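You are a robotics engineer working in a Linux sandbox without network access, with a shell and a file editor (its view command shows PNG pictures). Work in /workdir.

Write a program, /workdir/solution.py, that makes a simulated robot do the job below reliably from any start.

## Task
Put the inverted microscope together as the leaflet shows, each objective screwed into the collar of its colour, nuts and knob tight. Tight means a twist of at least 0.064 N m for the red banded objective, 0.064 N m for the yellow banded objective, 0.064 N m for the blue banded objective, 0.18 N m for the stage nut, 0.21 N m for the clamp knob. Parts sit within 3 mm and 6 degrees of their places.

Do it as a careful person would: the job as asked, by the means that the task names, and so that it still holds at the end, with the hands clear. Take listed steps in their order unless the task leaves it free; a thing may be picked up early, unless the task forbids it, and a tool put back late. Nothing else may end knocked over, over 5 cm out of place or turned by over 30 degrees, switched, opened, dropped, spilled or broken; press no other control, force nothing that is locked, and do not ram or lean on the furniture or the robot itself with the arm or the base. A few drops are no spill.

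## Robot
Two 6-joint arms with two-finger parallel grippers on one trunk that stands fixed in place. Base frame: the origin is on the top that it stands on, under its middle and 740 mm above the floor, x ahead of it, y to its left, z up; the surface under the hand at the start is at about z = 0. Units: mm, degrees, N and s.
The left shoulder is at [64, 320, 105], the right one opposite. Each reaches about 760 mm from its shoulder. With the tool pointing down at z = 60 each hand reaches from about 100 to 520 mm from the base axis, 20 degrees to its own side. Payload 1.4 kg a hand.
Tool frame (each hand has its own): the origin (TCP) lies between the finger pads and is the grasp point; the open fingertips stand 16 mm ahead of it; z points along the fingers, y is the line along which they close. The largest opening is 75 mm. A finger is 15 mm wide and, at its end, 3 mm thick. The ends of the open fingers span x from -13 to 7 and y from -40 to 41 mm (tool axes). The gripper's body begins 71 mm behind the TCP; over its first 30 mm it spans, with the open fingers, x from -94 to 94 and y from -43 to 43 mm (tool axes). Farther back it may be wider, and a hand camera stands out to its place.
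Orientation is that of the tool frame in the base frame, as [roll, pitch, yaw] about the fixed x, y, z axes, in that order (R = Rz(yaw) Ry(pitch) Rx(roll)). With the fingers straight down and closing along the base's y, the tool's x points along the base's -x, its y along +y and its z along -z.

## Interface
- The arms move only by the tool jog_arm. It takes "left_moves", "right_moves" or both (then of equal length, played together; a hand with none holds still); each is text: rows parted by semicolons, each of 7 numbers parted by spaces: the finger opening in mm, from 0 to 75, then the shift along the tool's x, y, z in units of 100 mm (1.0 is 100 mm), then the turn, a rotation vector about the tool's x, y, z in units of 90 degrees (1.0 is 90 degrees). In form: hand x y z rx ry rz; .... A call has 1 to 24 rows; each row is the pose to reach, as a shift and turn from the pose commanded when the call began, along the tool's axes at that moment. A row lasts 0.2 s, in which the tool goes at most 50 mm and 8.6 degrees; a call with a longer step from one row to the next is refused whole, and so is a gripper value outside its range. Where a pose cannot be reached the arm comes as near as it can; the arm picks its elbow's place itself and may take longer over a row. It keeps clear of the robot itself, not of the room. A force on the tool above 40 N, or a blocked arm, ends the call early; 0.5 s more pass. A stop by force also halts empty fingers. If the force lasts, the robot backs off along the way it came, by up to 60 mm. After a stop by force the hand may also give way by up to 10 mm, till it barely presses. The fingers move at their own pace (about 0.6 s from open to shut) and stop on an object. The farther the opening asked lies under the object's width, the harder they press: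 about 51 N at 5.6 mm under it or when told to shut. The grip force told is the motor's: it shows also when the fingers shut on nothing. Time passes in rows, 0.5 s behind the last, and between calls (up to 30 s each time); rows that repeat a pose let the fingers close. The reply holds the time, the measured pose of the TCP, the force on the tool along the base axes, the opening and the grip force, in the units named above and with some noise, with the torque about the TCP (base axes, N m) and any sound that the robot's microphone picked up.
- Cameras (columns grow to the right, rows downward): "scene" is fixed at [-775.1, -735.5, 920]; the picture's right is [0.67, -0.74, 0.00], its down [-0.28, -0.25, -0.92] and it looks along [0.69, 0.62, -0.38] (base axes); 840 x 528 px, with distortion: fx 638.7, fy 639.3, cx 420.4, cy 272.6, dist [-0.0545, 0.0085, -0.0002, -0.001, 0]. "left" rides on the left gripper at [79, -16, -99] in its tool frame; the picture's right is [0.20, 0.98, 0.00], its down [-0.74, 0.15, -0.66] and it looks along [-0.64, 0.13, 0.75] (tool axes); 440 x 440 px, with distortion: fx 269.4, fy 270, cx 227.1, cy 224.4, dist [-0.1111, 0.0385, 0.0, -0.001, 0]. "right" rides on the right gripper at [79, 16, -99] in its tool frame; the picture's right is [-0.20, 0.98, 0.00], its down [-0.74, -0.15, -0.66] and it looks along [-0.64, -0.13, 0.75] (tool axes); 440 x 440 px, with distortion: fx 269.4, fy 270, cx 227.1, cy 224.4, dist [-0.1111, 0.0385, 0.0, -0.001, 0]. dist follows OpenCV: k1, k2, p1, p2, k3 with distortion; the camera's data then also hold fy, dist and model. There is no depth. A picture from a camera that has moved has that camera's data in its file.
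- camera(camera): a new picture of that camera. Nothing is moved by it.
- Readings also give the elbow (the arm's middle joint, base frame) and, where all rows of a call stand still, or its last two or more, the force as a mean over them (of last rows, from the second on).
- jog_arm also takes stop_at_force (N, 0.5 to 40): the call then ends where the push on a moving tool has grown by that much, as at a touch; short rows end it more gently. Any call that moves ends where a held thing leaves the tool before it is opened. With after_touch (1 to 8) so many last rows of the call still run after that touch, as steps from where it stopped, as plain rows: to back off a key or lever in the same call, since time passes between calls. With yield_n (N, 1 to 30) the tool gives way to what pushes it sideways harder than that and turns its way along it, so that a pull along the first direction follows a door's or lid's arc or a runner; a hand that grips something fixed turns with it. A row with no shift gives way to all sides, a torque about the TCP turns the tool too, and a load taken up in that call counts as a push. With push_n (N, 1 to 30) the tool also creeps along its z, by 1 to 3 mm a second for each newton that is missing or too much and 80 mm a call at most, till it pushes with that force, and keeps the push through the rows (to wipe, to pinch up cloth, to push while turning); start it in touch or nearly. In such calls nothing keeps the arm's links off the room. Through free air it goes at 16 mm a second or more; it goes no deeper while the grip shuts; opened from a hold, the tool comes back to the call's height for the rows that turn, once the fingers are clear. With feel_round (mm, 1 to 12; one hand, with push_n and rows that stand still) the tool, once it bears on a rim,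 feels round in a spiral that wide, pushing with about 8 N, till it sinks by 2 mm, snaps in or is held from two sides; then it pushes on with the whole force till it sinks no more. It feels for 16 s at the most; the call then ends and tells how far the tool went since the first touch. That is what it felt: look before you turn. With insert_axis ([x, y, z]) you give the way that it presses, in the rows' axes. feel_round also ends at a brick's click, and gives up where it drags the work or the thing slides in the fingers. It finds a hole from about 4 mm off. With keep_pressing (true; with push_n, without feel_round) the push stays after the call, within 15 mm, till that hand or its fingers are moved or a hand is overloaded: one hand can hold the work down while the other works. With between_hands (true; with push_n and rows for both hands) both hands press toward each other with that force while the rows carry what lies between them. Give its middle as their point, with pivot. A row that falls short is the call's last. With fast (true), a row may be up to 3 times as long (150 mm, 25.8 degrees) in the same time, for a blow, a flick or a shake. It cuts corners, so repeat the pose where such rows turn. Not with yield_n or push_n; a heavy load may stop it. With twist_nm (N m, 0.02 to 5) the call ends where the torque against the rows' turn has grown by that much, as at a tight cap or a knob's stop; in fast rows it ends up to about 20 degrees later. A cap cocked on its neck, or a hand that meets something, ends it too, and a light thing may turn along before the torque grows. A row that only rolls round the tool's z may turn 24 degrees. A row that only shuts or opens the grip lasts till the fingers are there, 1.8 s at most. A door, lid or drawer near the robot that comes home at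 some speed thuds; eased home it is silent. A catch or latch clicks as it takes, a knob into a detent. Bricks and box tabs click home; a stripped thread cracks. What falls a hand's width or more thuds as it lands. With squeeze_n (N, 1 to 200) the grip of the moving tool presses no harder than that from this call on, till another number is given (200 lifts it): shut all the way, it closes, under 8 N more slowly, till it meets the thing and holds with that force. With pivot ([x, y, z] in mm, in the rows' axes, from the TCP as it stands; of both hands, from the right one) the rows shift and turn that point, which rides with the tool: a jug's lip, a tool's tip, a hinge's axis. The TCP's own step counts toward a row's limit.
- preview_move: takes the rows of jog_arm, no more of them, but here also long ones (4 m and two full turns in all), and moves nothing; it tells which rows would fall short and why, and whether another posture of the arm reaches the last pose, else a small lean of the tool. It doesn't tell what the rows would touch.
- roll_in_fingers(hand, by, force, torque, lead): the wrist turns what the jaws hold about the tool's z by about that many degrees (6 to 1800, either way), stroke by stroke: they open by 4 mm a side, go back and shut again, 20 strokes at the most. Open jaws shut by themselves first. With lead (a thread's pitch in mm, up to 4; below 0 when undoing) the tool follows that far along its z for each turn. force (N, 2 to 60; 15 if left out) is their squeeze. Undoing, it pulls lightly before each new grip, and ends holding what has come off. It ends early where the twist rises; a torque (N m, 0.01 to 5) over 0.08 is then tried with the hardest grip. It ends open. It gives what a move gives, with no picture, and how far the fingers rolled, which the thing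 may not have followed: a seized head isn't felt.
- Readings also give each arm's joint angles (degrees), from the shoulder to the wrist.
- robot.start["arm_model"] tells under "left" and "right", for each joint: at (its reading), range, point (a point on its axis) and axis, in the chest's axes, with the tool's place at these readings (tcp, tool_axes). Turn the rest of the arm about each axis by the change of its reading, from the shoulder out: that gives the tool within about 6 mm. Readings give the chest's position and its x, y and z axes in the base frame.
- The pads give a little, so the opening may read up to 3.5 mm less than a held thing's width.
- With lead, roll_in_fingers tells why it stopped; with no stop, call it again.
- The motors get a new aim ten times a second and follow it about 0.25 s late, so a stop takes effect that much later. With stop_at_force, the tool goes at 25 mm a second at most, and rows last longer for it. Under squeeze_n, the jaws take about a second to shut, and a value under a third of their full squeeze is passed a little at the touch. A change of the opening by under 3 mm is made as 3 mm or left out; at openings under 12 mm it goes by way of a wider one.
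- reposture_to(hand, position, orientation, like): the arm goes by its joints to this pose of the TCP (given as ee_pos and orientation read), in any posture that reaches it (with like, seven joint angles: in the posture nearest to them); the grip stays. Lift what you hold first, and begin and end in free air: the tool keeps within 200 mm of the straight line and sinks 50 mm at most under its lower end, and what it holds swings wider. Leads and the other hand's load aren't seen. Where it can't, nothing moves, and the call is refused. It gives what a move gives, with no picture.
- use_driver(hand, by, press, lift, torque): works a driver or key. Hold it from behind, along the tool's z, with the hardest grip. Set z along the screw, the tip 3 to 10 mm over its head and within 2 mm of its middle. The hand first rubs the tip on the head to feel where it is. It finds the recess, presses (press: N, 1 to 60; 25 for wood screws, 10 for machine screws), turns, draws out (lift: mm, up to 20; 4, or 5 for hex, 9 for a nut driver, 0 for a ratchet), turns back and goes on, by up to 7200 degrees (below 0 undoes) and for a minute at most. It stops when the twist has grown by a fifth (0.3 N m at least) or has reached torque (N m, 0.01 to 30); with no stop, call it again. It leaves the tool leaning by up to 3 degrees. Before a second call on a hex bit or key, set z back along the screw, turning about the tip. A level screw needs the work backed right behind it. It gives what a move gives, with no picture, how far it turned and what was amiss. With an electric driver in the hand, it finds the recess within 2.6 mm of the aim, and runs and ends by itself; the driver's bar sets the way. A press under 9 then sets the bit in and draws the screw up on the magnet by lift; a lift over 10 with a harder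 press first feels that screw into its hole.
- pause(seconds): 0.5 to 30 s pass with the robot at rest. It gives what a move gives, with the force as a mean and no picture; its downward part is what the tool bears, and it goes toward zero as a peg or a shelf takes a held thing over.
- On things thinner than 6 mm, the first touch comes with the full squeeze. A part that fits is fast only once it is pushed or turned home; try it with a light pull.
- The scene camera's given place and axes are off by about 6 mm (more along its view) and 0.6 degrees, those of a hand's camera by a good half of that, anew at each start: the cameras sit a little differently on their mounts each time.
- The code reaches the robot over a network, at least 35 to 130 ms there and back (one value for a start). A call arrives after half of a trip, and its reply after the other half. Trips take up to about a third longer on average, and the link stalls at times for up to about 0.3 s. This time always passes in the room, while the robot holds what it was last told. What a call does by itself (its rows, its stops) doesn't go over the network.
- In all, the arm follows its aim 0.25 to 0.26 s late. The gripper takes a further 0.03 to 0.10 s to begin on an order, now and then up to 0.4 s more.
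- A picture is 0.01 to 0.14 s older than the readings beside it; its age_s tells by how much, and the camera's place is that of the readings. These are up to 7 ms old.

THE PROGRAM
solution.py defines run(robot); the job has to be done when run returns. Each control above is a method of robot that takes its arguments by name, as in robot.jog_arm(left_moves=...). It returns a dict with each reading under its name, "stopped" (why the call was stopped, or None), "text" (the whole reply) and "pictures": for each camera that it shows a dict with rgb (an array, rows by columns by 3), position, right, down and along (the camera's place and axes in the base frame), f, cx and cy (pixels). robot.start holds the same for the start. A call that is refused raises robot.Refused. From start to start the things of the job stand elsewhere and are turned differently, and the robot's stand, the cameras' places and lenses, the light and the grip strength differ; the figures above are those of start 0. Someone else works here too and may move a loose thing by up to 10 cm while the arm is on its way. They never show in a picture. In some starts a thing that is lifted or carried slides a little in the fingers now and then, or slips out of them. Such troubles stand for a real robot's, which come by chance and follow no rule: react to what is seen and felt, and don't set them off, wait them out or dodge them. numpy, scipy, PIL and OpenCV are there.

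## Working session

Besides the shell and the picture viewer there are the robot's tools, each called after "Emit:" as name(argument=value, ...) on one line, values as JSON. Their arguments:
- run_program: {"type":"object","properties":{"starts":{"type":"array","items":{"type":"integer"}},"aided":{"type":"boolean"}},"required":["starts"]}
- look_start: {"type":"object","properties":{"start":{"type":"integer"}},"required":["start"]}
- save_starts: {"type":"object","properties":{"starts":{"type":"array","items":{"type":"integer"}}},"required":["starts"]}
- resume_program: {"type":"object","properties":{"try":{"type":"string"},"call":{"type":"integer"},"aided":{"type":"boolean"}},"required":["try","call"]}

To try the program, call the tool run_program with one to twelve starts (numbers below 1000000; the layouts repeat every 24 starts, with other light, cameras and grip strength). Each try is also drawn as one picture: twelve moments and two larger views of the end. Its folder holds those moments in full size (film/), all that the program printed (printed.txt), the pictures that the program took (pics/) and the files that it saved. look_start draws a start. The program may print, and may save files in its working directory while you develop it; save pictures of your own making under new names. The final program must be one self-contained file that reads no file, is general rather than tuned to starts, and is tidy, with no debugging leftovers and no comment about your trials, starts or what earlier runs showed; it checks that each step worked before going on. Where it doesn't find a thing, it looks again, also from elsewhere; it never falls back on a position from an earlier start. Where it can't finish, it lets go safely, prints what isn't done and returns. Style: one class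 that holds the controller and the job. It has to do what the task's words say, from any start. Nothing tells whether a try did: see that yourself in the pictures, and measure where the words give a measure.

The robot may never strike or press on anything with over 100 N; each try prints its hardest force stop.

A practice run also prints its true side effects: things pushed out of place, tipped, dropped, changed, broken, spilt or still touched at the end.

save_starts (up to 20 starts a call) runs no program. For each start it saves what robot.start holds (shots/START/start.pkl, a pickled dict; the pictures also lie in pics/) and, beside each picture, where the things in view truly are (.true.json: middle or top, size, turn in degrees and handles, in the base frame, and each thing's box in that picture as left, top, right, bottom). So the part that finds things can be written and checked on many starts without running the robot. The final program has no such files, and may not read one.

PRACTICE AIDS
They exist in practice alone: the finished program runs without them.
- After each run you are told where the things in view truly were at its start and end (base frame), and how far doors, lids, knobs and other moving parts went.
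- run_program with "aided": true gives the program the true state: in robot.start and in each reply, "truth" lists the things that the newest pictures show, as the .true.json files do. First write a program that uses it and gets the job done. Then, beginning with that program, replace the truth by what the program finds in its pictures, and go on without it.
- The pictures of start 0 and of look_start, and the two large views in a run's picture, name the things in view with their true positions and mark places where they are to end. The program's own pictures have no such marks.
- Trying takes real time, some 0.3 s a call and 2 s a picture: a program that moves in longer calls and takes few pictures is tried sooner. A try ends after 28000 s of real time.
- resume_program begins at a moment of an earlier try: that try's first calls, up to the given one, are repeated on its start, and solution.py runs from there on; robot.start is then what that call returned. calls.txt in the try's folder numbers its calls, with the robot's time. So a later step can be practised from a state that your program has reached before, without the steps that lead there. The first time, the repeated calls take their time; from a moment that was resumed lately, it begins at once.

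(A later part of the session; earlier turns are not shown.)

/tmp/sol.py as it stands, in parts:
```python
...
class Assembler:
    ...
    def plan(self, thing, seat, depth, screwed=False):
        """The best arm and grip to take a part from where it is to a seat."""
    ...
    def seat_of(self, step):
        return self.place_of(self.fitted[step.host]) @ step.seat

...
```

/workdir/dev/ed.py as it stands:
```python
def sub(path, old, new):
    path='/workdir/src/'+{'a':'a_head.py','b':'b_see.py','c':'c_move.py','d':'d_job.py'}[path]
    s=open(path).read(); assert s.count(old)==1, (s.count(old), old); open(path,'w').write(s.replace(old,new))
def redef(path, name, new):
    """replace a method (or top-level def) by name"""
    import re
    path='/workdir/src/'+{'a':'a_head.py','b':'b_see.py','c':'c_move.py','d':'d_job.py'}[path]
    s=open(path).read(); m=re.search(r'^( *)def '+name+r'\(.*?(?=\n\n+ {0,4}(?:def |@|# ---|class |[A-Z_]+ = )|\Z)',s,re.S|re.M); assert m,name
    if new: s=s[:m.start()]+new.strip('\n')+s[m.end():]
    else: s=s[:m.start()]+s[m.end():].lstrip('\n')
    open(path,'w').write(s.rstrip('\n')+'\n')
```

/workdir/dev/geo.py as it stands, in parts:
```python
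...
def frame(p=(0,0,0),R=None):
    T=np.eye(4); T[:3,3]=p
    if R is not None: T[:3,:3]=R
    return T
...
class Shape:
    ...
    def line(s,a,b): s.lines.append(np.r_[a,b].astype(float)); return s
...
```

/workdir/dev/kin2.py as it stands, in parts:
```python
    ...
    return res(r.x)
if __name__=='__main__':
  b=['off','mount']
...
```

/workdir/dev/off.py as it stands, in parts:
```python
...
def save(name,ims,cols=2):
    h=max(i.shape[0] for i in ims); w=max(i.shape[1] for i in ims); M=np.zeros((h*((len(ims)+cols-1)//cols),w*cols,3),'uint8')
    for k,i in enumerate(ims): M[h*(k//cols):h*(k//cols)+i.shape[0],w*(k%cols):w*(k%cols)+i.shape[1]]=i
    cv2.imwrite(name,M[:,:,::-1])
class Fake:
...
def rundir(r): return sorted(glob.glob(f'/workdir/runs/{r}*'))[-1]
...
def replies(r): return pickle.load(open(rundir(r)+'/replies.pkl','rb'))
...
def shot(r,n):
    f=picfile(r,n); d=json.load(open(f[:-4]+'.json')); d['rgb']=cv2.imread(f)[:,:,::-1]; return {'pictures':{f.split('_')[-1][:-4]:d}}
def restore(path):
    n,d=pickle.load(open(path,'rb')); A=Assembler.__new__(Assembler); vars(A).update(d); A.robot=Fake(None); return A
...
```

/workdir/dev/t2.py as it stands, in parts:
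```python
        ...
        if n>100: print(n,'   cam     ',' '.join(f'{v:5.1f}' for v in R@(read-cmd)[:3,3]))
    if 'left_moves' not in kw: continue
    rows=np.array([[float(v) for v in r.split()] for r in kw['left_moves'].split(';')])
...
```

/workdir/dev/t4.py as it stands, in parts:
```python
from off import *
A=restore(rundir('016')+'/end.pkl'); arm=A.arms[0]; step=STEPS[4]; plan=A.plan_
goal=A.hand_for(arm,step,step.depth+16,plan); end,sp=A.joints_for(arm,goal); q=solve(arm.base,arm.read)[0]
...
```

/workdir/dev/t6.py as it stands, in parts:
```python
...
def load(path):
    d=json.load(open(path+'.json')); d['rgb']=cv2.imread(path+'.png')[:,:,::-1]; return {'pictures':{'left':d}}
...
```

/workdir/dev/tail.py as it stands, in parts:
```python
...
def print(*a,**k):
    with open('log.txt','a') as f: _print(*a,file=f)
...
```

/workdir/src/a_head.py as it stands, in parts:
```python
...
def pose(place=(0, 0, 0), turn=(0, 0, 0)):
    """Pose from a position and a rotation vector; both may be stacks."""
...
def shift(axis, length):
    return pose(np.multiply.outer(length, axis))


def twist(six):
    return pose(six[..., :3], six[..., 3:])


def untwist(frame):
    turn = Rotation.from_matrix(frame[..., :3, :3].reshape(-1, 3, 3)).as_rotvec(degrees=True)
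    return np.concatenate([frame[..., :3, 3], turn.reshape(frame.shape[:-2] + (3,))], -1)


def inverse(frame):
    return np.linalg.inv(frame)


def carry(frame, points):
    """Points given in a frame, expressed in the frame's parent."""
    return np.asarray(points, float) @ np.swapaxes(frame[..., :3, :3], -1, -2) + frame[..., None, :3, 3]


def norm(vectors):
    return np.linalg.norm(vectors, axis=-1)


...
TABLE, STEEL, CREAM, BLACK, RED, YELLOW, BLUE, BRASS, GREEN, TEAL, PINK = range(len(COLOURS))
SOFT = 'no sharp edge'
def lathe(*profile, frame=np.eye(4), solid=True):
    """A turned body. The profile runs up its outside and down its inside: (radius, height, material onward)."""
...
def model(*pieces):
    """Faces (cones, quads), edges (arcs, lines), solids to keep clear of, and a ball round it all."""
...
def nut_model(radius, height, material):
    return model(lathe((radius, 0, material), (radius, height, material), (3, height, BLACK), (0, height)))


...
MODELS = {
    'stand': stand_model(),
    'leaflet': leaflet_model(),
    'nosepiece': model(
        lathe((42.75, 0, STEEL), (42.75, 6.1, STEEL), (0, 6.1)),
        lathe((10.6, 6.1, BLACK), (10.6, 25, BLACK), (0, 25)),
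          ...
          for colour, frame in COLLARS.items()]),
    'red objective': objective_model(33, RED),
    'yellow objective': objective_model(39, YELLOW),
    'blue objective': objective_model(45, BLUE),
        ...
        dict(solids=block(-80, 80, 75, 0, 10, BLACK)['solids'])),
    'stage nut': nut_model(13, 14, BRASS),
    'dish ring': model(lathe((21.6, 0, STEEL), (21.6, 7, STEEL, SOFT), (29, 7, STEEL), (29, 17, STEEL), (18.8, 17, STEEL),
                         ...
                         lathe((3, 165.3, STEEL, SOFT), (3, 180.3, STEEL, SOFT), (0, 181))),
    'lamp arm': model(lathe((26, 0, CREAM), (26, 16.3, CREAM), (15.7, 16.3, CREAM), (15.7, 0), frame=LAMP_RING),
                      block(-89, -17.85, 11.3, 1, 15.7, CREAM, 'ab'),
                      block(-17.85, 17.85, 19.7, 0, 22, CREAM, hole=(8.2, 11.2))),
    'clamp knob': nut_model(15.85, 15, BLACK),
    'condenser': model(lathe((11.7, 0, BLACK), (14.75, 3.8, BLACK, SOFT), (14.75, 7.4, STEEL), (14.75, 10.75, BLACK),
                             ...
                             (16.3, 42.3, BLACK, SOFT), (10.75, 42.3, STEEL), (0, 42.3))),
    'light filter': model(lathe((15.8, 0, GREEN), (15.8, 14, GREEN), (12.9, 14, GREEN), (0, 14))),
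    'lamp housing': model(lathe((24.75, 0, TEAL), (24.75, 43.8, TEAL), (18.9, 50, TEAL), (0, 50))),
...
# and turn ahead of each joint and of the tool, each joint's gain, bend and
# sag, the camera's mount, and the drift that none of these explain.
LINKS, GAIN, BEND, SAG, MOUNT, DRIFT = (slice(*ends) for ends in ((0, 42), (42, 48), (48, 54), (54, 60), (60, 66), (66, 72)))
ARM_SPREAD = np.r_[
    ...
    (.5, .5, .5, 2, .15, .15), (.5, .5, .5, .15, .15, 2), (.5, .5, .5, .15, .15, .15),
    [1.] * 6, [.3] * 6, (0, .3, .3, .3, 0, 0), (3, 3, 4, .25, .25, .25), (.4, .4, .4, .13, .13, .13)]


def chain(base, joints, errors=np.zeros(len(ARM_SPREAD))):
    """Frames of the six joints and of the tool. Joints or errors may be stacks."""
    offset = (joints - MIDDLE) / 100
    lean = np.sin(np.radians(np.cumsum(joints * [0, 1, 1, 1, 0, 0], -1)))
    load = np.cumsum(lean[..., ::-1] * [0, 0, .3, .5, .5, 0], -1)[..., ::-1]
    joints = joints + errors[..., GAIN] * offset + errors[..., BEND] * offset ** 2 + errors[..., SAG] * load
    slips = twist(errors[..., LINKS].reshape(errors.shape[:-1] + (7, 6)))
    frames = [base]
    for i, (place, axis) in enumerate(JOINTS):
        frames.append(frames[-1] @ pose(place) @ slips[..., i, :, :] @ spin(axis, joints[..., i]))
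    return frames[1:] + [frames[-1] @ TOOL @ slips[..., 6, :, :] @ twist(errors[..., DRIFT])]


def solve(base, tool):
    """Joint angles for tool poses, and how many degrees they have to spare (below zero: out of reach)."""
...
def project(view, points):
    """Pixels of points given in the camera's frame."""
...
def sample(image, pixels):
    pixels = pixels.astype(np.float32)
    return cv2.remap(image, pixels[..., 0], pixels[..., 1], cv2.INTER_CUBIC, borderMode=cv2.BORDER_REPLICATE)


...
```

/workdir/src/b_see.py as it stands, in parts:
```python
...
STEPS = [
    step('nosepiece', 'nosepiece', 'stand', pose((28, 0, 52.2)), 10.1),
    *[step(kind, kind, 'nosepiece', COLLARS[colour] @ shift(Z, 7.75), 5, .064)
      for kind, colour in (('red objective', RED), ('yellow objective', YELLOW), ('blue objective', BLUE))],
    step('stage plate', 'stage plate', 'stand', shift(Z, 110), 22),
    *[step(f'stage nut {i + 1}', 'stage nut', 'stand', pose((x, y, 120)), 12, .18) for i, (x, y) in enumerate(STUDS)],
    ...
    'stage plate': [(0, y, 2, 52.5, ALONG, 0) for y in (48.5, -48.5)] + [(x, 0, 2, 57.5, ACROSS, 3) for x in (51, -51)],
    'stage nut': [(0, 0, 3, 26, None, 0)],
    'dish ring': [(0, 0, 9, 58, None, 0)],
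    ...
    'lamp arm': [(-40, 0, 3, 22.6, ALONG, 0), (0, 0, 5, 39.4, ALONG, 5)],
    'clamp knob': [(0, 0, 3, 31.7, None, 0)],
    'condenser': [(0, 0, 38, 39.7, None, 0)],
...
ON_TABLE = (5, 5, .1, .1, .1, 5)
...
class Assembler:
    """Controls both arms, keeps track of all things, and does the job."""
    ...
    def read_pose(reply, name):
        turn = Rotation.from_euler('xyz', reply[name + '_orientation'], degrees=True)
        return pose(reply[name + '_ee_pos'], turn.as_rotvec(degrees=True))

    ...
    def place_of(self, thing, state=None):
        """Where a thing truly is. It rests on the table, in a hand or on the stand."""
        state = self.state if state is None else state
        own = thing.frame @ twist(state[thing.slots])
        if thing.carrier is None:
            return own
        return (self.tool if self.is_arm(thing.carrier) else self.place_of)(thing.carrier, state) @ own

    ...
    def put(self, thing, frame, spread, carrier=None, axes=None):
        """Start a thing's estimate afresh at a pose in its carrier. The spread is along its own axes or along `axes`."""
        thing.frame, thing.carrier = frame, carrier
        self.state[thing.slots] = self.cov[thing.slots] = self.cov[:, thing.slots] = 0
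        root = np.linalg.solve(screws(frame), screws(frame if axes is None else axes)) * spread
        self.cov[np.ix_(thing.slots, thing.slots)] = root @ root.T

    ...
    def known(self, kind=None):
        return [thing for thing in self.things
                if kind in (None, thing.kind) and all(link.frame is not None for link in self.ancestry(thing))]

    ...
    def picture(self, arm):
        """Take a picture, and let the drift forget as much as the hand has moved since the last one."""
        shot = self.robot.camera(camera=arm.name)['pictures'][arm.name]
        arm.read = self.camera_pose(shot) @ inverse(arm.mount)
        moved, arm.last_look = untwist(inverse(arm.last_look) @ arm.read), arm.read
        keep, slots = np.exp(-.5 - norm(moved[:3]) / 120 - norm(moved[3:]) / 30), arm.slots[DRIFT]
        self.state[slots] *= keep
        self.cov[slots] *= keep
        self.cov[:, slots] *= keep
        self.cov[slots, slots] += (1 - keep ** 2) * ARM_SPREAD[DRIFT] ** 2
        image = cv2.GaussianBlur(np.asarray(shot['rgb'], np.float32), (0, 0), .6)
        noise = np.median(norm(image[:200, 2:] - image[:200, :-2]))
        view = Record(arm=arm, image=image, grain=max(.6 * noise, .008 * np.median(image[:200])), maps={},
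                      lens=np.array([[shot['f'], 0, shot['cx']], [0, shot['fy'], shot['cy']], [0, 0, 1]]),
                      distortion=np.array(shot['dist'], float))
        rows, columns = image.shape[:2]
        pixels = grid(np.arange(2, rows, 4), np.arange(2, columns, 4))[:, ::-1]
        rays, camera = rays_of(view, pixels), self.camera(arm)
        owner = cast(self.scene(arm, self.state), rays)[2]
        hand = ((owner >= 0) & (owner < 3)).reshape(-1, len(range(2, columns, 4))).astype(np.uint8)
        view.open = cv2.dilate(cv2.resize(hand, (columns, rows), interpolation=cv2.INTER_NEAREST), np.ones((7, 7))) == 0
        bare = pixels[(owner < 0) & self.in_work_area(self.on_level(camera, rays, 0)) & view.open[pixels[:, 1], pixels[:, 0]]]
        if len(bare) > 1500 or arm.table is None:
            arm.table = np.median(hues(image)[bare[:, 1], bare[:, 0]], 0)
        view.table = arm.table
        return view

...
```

View /workdir/v/a.png

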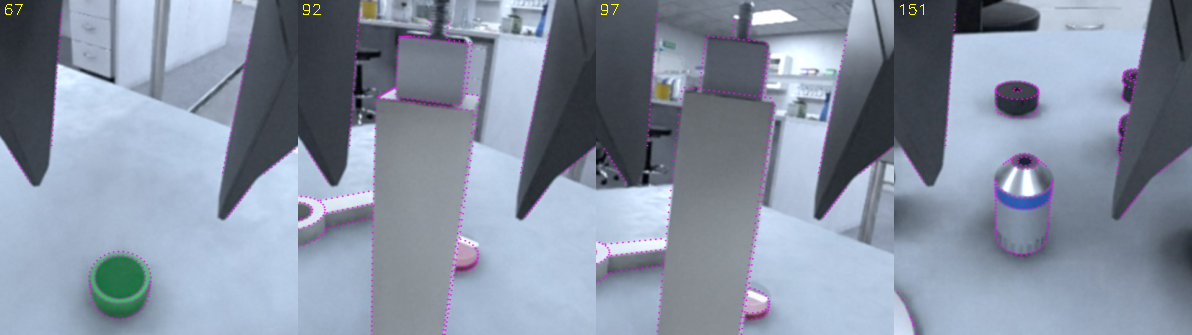

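```bash
cd /workdir; cat > dev/t5.py <<'EOF'
from off import *
rows=[]
for r in sys.argv[1:]:
    A=restore(rundir(r)+'/end.pkl'); arm=A.arms[0]; L=pickle.load(open(rundir(r)+'/looks.pkl','rb')); L={l['n']:l for l in L if l['arm']=='left'}
    err=A.state[arm.slots].copy(); err[DRIFT]=0
    play=np.zeros(6); prev=None; B=.15
    for n,name,kw,o in replies(r):
        if 'left_moves' in kw:
            rw=np.array([[float(v) for v in x.split()] for x in kw['left_moves'].split(';')]); read=A.read_pose(o,'left')
            if prev is not None:
                Q=solve(arm.base,np.array([prev,*(prev@twist(rw[:,1:]*np.repeat([100,90],3)))[:-3],read]))[0]
                for d in np.diff(Q,axis=0): play=np.clip(play+d,-B,B)
            prev=read
        if n in L:
            l=L[n]; q=solve(arm.base,l['read'])[0]
            if prev is not None: play=np.clip(play+q-solve(arm.base,prev)[0],-B,B)
            prev=l['read']
            nom=chain(arm.base,q,err)[-1]; d=untwist(inverse(nom)@l['tool'])
            J=untwist(inverse(nom)@chain(arm.base,q+.01*np.eye(6),err)[-1]).T/.01
            rows.append((d,J,play/B,r,n))
W=np.array([1,1,1,3,3,3.])
# differences of consecutive looks remove slow calibration changes
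a=[];b=[]
for p,q in zip(rows,rows[1:]):
    if p[3]==q[3]: a.append((q[1]*q[2]-p[1]*p[2])*W[:,None]); b.append((q[0]-p[0])*W)
a=np.vstack(a); b=np.concatenate(b); x,res,*_=np.linalg.lstsq(a,b,rcond=None)
print('play half-width deg',x.round(3),'+-',(np.sqrt(np.diag(np.linalg.inv(a.T@a))*res/len(b))).round(3),'rms',b.std(),(b-a@x).std(),len(rows))
print(b.reshape(-1,6).std(0)/W,(b-a@x).reshape(-1,6).std(0)/W)
EOF
python3 dev/t5.py 018;  python3 dev/t5.py 017
```

```text
play half-width deg [-0.08 -0.02 -0.03 -0.02  0.01 -0.05] +- [0.01 0.01 0.01 0.02 0.02 0.03] rms 0.4981656065620974 0.41912210966332775 32
[0.45 0.8  0.41 0.14 0.09 0.16] [0.4  0.6  0.41 0.12 0.09 0.13]
play half-width deg [-0.06 -0.01 -0.02 -0.   -0.01 -0.01] +- [0.01 0.01 0.01 0.01 0.02 0.01] rms 0.29130024746656413 0.2626729697105758 48
[0.3  0.38 0.26 0.07 0.06 0.12] [0.29 0.36 0.22 0.07 0.06 0.1 ]
```

```bash
cd /workdir; cat > dev/arcs.py <<'EOF'
from off import *
def viewof(r,n,arm='left'):
    s=shot(r,n)['pictures'][arm]; image=cv2.GaussianBlur(np.asarray(s['rgb'],np.float32),(0,0),.6)
    return Record(image=image,lens=np.array([[s['f'],0,s['cx']],[0,s['fy'],s['cy']],[0,0,1]]),distortion=np.array(s['dist'],float))
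def unroll(r,n,kind,radius,z0,z1,which=0,s=12):
    """front half of a cylinder surface, unrolled; rows are heights"""
    l=[l for l in pickle.load(open(rundir(r)+'/looks.pkl','rb')) if l['n']==n][0]; v=viewof(r,n,l['arm'])
    T=sorted([inverse(l['cam'])@t[1] for t in l['things'] if t[0]==kind],key=lambda T:norm(T[:3,3]))[which]
    eye=inverse(T)[:3,3]; a=np.arctan2(eye[1],eye[0])+np.radians(np.linspace(-50,50,110)); z=np.arange(z1,z0,-1/s)
    P=np.stack(np.broadcast_arrays(radius*np.cos(a)[None],radius*np.sin(a)[None],z[:,None]),-1)
    im=sample(v.image,project(v,carry(T,P.reshape(-1,3))).reshape(len(z),-1,2)); im=(np.clip(im/np.percentile(im,98),0,1)**.7*255).astype('uint8')
    for h in range(int(z0)+1,int(z1)+1):
        y=int((z1-h)*s); cv2.line(im,(0,y),(8 if h%5 else 16,y),(255,0,255),1)
        if h%2==0: cv2.putText(im,str(h),(16,y+4),0,.35,(255,255,0))
    cv2.putText(im,f'{n} {norm(eye):.0f}',(40,12),0,.4,(0,255,0))
    return im[::-1,::-1][::-1,::-1]
if __name__=='__main__':
    ims=[unroll('017',n,'stage nut',13,-4,18) for n in (268,272,353)]+[unroll('018',104,'stage nut',13,-4,18)]+[unroll('018',n,'clamp knob',15.85,-4,18) for n in (149,151,146)]+[unroll('018',n,'light filter',15.8,-4,18) for n in (67,74)]
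    save('/workdir/v/a.png',ims,9)
EOF
python3 dev/arcs.py
```

```text
(no output)
```

View /workdir/v/a.png

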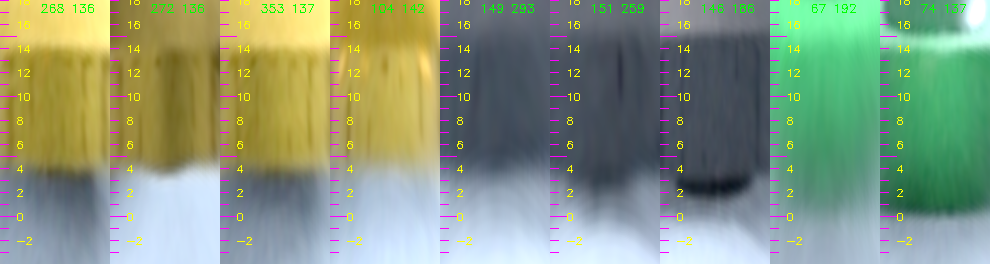

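```bash
cd /workdir/dev; python3 - <<'EOF'
from ed import *
sub('a',"    return model(lathe((radius, 0, material), (radius, height, material), (3, height, BLACK), (0, height)))",
"""    return model(lathe((radius - 6, 0, material), (radius - 6, 4, material, SOFT), (radius, 4, material),
                       (radius, height, material), (3, height, BLACK), (0, height)))""")
sub('a',"lathe((15.8, 0, GREEN), (15.8, 14, GREEN), (12.9, 14, GREEN), (0, 14))","lathe((15.8, .3, GREEN), (15.8, 13.6, GREEN), (12.9, 14, GREEN), (0, 14))")
sub('a',"""# sag, the camera's mount, and the drift that none of these explain.
LINKS, GAIN, BEND, SAG, MOUNT, DRIFT = (slice(*ends) for ends in ((0, 42), (42, 48), (48, 54), (54, 60), (60, 66), (66, 72)))""",
"""# sag, the camera's mount, each joint's play, and the drift that none of these explain.
LINKS = slice(0, 42)
GAIN, BEND, SAG, MOUNT, PLAY, DRIFT = (slice(first, first + 6) for first in range(42, 78, 6))""")
sub('a',"(3, 3, 4, .25, .25, .25), (.4, .4, .4, .13, .13, .13)]","(3, 3, 4, .25, .25, .25),\n    (.14, .04, .04, .06, .1, .1), (.33, .33, .33, .1, .1, .1)]")
sub('a',"    joints = joints + errors[..., GAIN] * offset + errors[..., BEND] * offset ** 2 + errors[..., SAG] * load\n",
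"    joints = joints + errors[..., GAIN] * offset + errors[..., BEND] * offset ** 2 + errors[..., SAG] * load + errors[..., PLAY]\n")
sub('b',"keep, slots = np.exp(-.5 - norm(moved[:3]) / 120 - norm(moved[3:]) / 30), arm.slots[DRIFT]","keep, slots = np.exp(-.6 - norm(moved[:3]) / 100 - norm(moved[3:]) / 30), arm.slots[PLAY.start:]")
sub('b',"ARM_SPREAD[DRIFT] ** 2","ARM_SPREAD[PLAY.start:] ** 2")
sub('b',"'stage nut': [(0, 0, 3, 26, None, 0)]","'stage nut': [(0, 0, 4, 26, None, 0)]")
sub('b',"'clamp knob': [(0, 0, 3, 31.7, None, 0)]","'clamp knob': [(0, 0, 4, 31.7, None, 0)]")
EOF
cd ..; ls shots; ls dev; python3 - <<'EOF'
import json,glob
for s in range(24):
    T=[]
    for f in glob.glob(f'shots/{s}/pics/*.true.json'):
        d=json.load(open(f)); 
        if s==0 and not T: print(str(d)[:400])
        for t in (d if isinstance(d,list) else d.get('things')):
            k=(t['name'],tuple(t.get('middle',t.get('top'))))
            if k not in T: T.append(k)
    print(s,len(T),end='; ')
EOF
```

```text
0
1
10
11
12
13
14
15
16
17
18
19
2
3
4
5
6
7
8
9
L
arcs.py
base.py
build.sh
cal0.pkl
data0.py
e1.py
e2.py
e3.py
ed.py
fing.pkl
fing.py
fitd.py
geo.py
kin.py
kin2.py
kin3.py
mont.py
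off.py
ov.py
parts0.pkl
parts0.py
parts1.pkl
parts1.py
pick.py
resume.txt
s1.py
s2.py
sfm.pkl
sfm.py
sfm2.py
sfm3.pkl
sfm3.py
stand0.py
stand1.pkl
stand1.py
stand2.pkl
stand2.py
t1.py
t2.py
t3.py
t4.py
t5.py
t6.py
t7.py
t8.py
t9.py
tail.py
x.py
zoom.py
{'time_s': 0.0, 'things': [{'name': 'microscope stand', 'centre': [330.0, 290.0, 66.0], 'size': [298.0, 178.0, 132.0], 'yaw': -82.0, 'tilt': 0, 'foot_top_z': [0.0, 132.0], 'box': [347, 319, 468, 405]}, {'name': 'nosepiece', 'centre': [195.0, 531.0, 13.0], 'size': [86.0, 86.0, 25.0], 'yaw': -90.0, 'tilt': 0, 'foot_top_z': [0.0, 25.0], 'box': [296, 356, 305, 373]}, {'name': 'stage plate', 'centre': Traceback (most recent call last):
  File "<stdin>", line 8, in <module>
TypeError: 'NoneType' object is not iterable
```

```bash
cd /workdir; cat > dev/lay.py <<'EOF'
from off import *
NAMES={'microscope stand':'stand','red banded objective':'red objective','yellow banded objective':'yellow objective','blue banded objective':'blue objective'}
def layout(s):
    T={}
    for f in glob.glob(f'/workdir/shots/{s}/pics/*.true.json'):
        for t in json.load(open(f))['things']: T[(NAMES.get(t['name'],t['name']),tuple(t['centre']))]=t
    out=[]
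    for (k,c),t in T.items():
        if k in MODELS:
            F=pose((c[0],c[1],0),t['yaw']*Z)
            F=F@shift(X,{'stand':9.0,'lamp arm':60.3,'leaflet':-94}.get(k,0))
            if k=='leaflet': F=pose((c[0],c[1],0),(t['yaw']+90)*Z)@shift(X,-94)
            out.append((k,F))
    return out
def world(s):
    A=Assembler(Fake(pickle.load(open(f'/workdir/shots/{s}/start.pkl','rb'))))
    for k,F in layout(s):
        th=[t for t in A.things if t.kind==k and t.frame is None][0]; A.put(th,F,ON_TABLE); th.trust=2
    return A
if __name__=='__main__':
    for s in range(20): 
        A=world(s); print(s,[t.kind for t in A.things if t.frame is None])
    A=restore(rundir('018')+'/end.pkl'); B=world(0)
    for k in ('stand','lamp arm','leaflet','nosepiece'):
        print(k,[untwist(t.frame@twist(A.state[t.slots])) for t in A.known(k)],[untwist(t.frame) for t in B.known(k)])
EOF
python3 dev/lay.py
```

```text
0 ['leaflet', 'blue objective', 'stage nut', 'stage nut', 'clamp knob']
1 ['leaflet', 'blue objective', 'stage nut', 'stage nut', 'clamp knob']
2 ['leaflet', 'stage nut', 'stage nut', 'dish ring', 'clamp knob']
3 ['leaflet', 'stage nut', 'stage nut', 'dish ring', 'clamp knob']
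4 ['leaflet', 'blue objective', 'stage nut', 'stage nut', 'clamp knob']
5 ['leaflet', 'blue objective', 'stage nut', 'stage nut', 'clamp knob']
6 ['leaflet', 'blue objective', 'stage nut', 'stage nut', 'clamp knob']
7 ['leaflet', 'nosepiece', 'stage nut', 'dish ring', 'clamp knob']
8 ['leaflet', 'stage nut', 'stage nut', 'clamp knob', 'eyepiece']
9 ['leaflet', 'blue objective', 'stage nut', 'stage nut', 'clamp knob']
10 ['leaflet', 'blue objective', 'stage nut', 'stage nut', 'clamp knob']
11 ['leaflet', 'blue objective', 'stage nut', 'stage nut', 'clamp knob']
12 ['leaflet', 'blue objective', 'stage nut', 'stage nut', 'clamp knob']
13 ['leaflet', 'stage nut', 'stage nut', 'dish ring', 'clamp knob']
14 ['leaflet', 'blue objective', 'stage nut', 'stage nut', 'clamp knob']
15 ['leaflet', 'blue objective', 'stage nut', 'stage nut', 'clamp knob']
16 ['leaflet', 'blue objective', 'stage nut', 'stage nut', 'clamp knob']
17 ['leaflet', 'stage nut', 'stage nut', 'clamp knob', 'condenser']
18 ['leaflet', 'blue objective', 'stage nut', 'stage nut', 'clamp knob']
19 ['leaflet', 'blue objective', 'stage nut', 'stage nut', 'clamp knob']
stand [array([331.5 , 274.09,   0.15,  -0.05,  -0.01, -84.19])] [array([331.25, 281.09,   0.  ,   0.  ,   0.  , -82.  ])]
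lamp arm [array([ 442.71, -150.68,    0.05,   -0.02,   -0.2 , -103.12])] [array([ 456.49, -139.19,    0.  ,   -0.  ,   -0.  , -101.  ])]
leaflet [array([491.86, 260.72,   0.03,  -0.08,   0.  ,  -3.14])] []
nosepiece [array([202.51, 528.33,  -0.07,  -0.  ,   0.03, -92.21])] [array([195., 531.,   0.,   0.,   0., -90.])]
```

```bash
cd /workdir; cat > dev/t6.py <<'EOF'
from lay import *
VERB[0]=0
res={}
for s in map(int,sys.argv[1:]):
    A=world(s); A.fitted['stand']=A.known('stand')[0]; out=[]
    for step in STEPS:
        c=[t for t in A.known(step.kind) if t.carrier is None]
        if c:
            th=c[0]; p=A.plan(th,A.seat_of(step),step.depth,step.twist>0)
            P=A.place_of(th)[:2,3]
            out.append(f"{step.name.split()[0][:4] if 'obj' in step.name else step.kind.split()[-1][:4]}:{p.arm.name[0]}{p.pitch}/{p.cost:.0f}" if np.isfinite(p.cost) else f'**{step.name} {P.round()}**')
        else: th=[t for t in A.things if t.kind==step.kind and t.frame is None][0]
        A.put(th,step.seat,ON_TABLE,A.fitted[step.host]); A.fitted[step.name]=th
    print(s,untwist(A.place_of(A.fitted['stand']))[[0,1,5]].round(),' '.join(out),flush=True)
EOF
time (python3 dev/t6.py 0 1 2 3 4 5 6 7 8 9 > /tmp/o1 & python3 dev/t6.py 10 11 12 13 14 15 16 17 18 19 > /tmp/o2; wait); cat /tmp/o1 /tmp/o2
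```

```text
0 [331. 281. -82.] nose:l14/26 red:l0/17 yell:l7/26 plat:l14/20 ring:l21/31 dish:l28/34 pill:l45/31 **lamp arm [ 456. -139.]** cond:l45/35 filt:l36/29 hous:l36/20 eyep:l28/20 eyep:l45/21 eyec:l36/21 eyec:l36/21
1 [338. 296. -79.] nose:l7/27 red:l0/17 yell:l7/25 plat:l14/22 ring:l21/30 dish:l28/32 pill:l45/29 **lamp arm [ 456. -133.]** cond:l36/37 filt:l45/38 hous:l36/20 eyep:l28/20 eyep:l36/20 eyec:l36/21 eyec:l36/21
2 [310. 286. -74.] nose:l14/25 red:l14/21 yell:l14/25 blue:l14/20 plat:l14/22 dish:l21/32 pill:l55/31 **lamp arm [ 447. -144.]** cond:l45/36 filt:l36/29 hous:l45/21 eyep:l28/20 eyep:l36/21 eyec:l36/21 eyec:l36/21
3 [ 295.  287. -102.] nose:l14/24 red:l7/18 yell:l14/26 blue:l14/20 plat:l14/21 dish:l21/32 pill:l55/31 **lamp arm [ 487. -135.]** cond:l45/38 filt:l36/30 hous:l45/21 eyep:l36/21 eyep:l45/21 eyec:l36/22 eyec:l45/21
4 [240. 277. -91.] nose:l14/25 red:l0/22 yell:l7/25 plat:l14/22 ring:l21/31 dish:l28/33 pill:l55/38 arm:r45/44 cond:l45/42 filt:l45/34 hous:l45/23 eyep:l36/21 eyep:l45/21 eyec:l36/21 eyec:l45/22
5 [289. 289. -89.] nose:l14/27 red:l0/18 yell:l14/26 plat:l14/20 ring:l7/35 dish:l28/32 pill:l55/34 **lamp arm [ 459. -112.]** cond:l45/38 filt:l36/30 hous:l45/20 eyep:l36/20 eyep:l45/21 eyec:l36/21 eyec:l45/22
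6 [250. 281. -94.] nose:l14/26 red:l7/19 yell:l14/26 plat:l14/22 ring:l21/31 dish:l28/32 pill:r45/46 arm:r45/43 cond:l45/41 filt:l45/31 hous:l45/21 eyep:l28/23 eyep:l45/21 eyec:l36/21 eyec:l45/22
7 [253. 284. -83.] red:l0/18 yell:l7/25 blue:l14/21 plat:l14/22 nut:l14/38 dish:l28/32 pill:l45/33 **lamp arm [ 461. -124.]** cond:l45/40 filt:l45/30 hous:l45/22 eyep:l36/21 eyep:l45/21 eyec:l36/22 eyec:l45/22
8 [ 293.  292. -113.] nose:l14/24 red:l7/18 yell:l7/22 blue:l14/23 plat:l14/22 ring:l21/31 dish:l28/33 pill:l45/29 arm:r45/56 cond:l36/38 filt:l36/30 hous:l45/21 eyep:l36/21 eyec:l36/22 eyec:l45/21
9 [264. 263. -95.] nose:l14/24 red:l0/18 yell:l14/26 plat:l14/21 ring:l21/31 dish:l45/34 **lamp pillar [ 340. -182.]** **lamp arm [ 485. -138.]** cond:l45/36 filt:l45/31 hous:l45/22 eyep:l36/21 eyep:l45/21 eyec:l36/21 eyec:l45/21
10 [329. 300. -81.] nose:l14/25 red:l0/17 yell:l14/26 plat:l7/28 ring:l21/31 dish:l21/34 pill:l45/29 **lamp arm [536. -87.]** cond:l45/36 filt:l36/29 hous:l36/20 eyep:l28/21 eyep:l36/21 eyec:l36/21 eyec:l36/21
11 [245. 282. -88.] nose:l14/25 red:l7/19 yell:l7/25 plat:l14/23 ring:l14/31 dish:l36/34 pill:l55/33 arm:r45/58 cond:l45/36 filt:l45/32 hous:l45/23 eyep:l36/20 eyep:l45/22 eyec:l36/22 eyec:l45/21
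12 [283. 289. -81.] nose:l14/25 red:l7/19 yell:l7/26 plat:l14/20 ring:l21/32 dish:l36/33 pill:l45/34 **lamp arm [ 440. -113.]** cond:l45/39 filt:l45/30 hous:l45/21 eyep:l36/20 eyep:l45/22 eyec:l28/21 eyec:l45/21
13 [327. 269. -89.] nose:l14/25 red:l7/19 yell:l14/26 blue:l14/20 plat:l14/22 dish:l45/61 pill:l55/32 **lamp arm [ 560. -103.]** cond:l36/38 filt:l36/30 hous:l36/21 eyep:l28/21 eyep:l36/20 eyec:l36/22 eyec:l36/21
14 [307. 271. -88.] nose:l7/29 red:l0/18 yell:l7/26 plat:l14/22 ring:l21/30 dish:l45/36 pill:l45/39 **lamp arm [ 444. -151.]** cond:l45/38 filt:l36/30 hous:l45/21 eyep:l28/20 eyep:l45/21 eyec:l36/21 eyec:l36/21
15 [342. 297. -86.] nose:l7/28 red:l0/18 yell:l14/26 plat:l14/21 ring:l36/37 dish:l21/32 pill:l55/33 **lamp arm [ 476. -118.]** cond:l36/37 filt:l36/30 hous:l36/20 eyep:l36/20 eyep:l45/22 eyec:l45/26 eyec:l36/21
16 [302. 302. -90.] nose:l14/25 red:l0/19 yell:l7/26 plat:l14/22 ring:l21/31 dish:l36/32 **lamp pillar [ 352. -116.]** **lamp arm [ 418. -161.]** cond:l36/38 filt:l36/29 hous:l45/20 eyep:l36/21 eyep:l36/21 eyec:l36/21 eyec:l45/22
17 [250. 277. -85.] nose:l14/25 red:l0/18 yell:l14/27 blue:l14/21 plat:l14/27 ring:l21/31 dish:l28/32 pill:l45/34 **lamp arm [ 521. -115.]** filt:l45/30 hous:l45/22 eyep:l36/21 eyep:l45/21 eyec:l36/22 eyec:l45/22
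18 [321. 264. -87.] nose:l14/25 red:l0/18 yell:l14/27 plat:l7/22 ring:l21/31 dish:l36/35 pill:l55/34 **lamp arm [ 506. -131.]** cond:l45/34 filt:l45/35 hous:l45/20 eyep:l28/20 eyep:l55/22 eyec:l36/21 eyec:l36/21
19 [315. 269. -85.] nose:l14/24 red:l7/19 yell:l7/26 plat:l14/21 ring:l14/31 dish:l21/31 pill:l55/38 **lamp arm [ 575. -105.]** cond:l45/34 filt:l36/29 hous:l45/20 eyep:l28/20 eyep:l36/20 eyec:l36/21 eyec:l36/21
real	0m19.155s
user	0m37.021s
sys	0m0.730s
```

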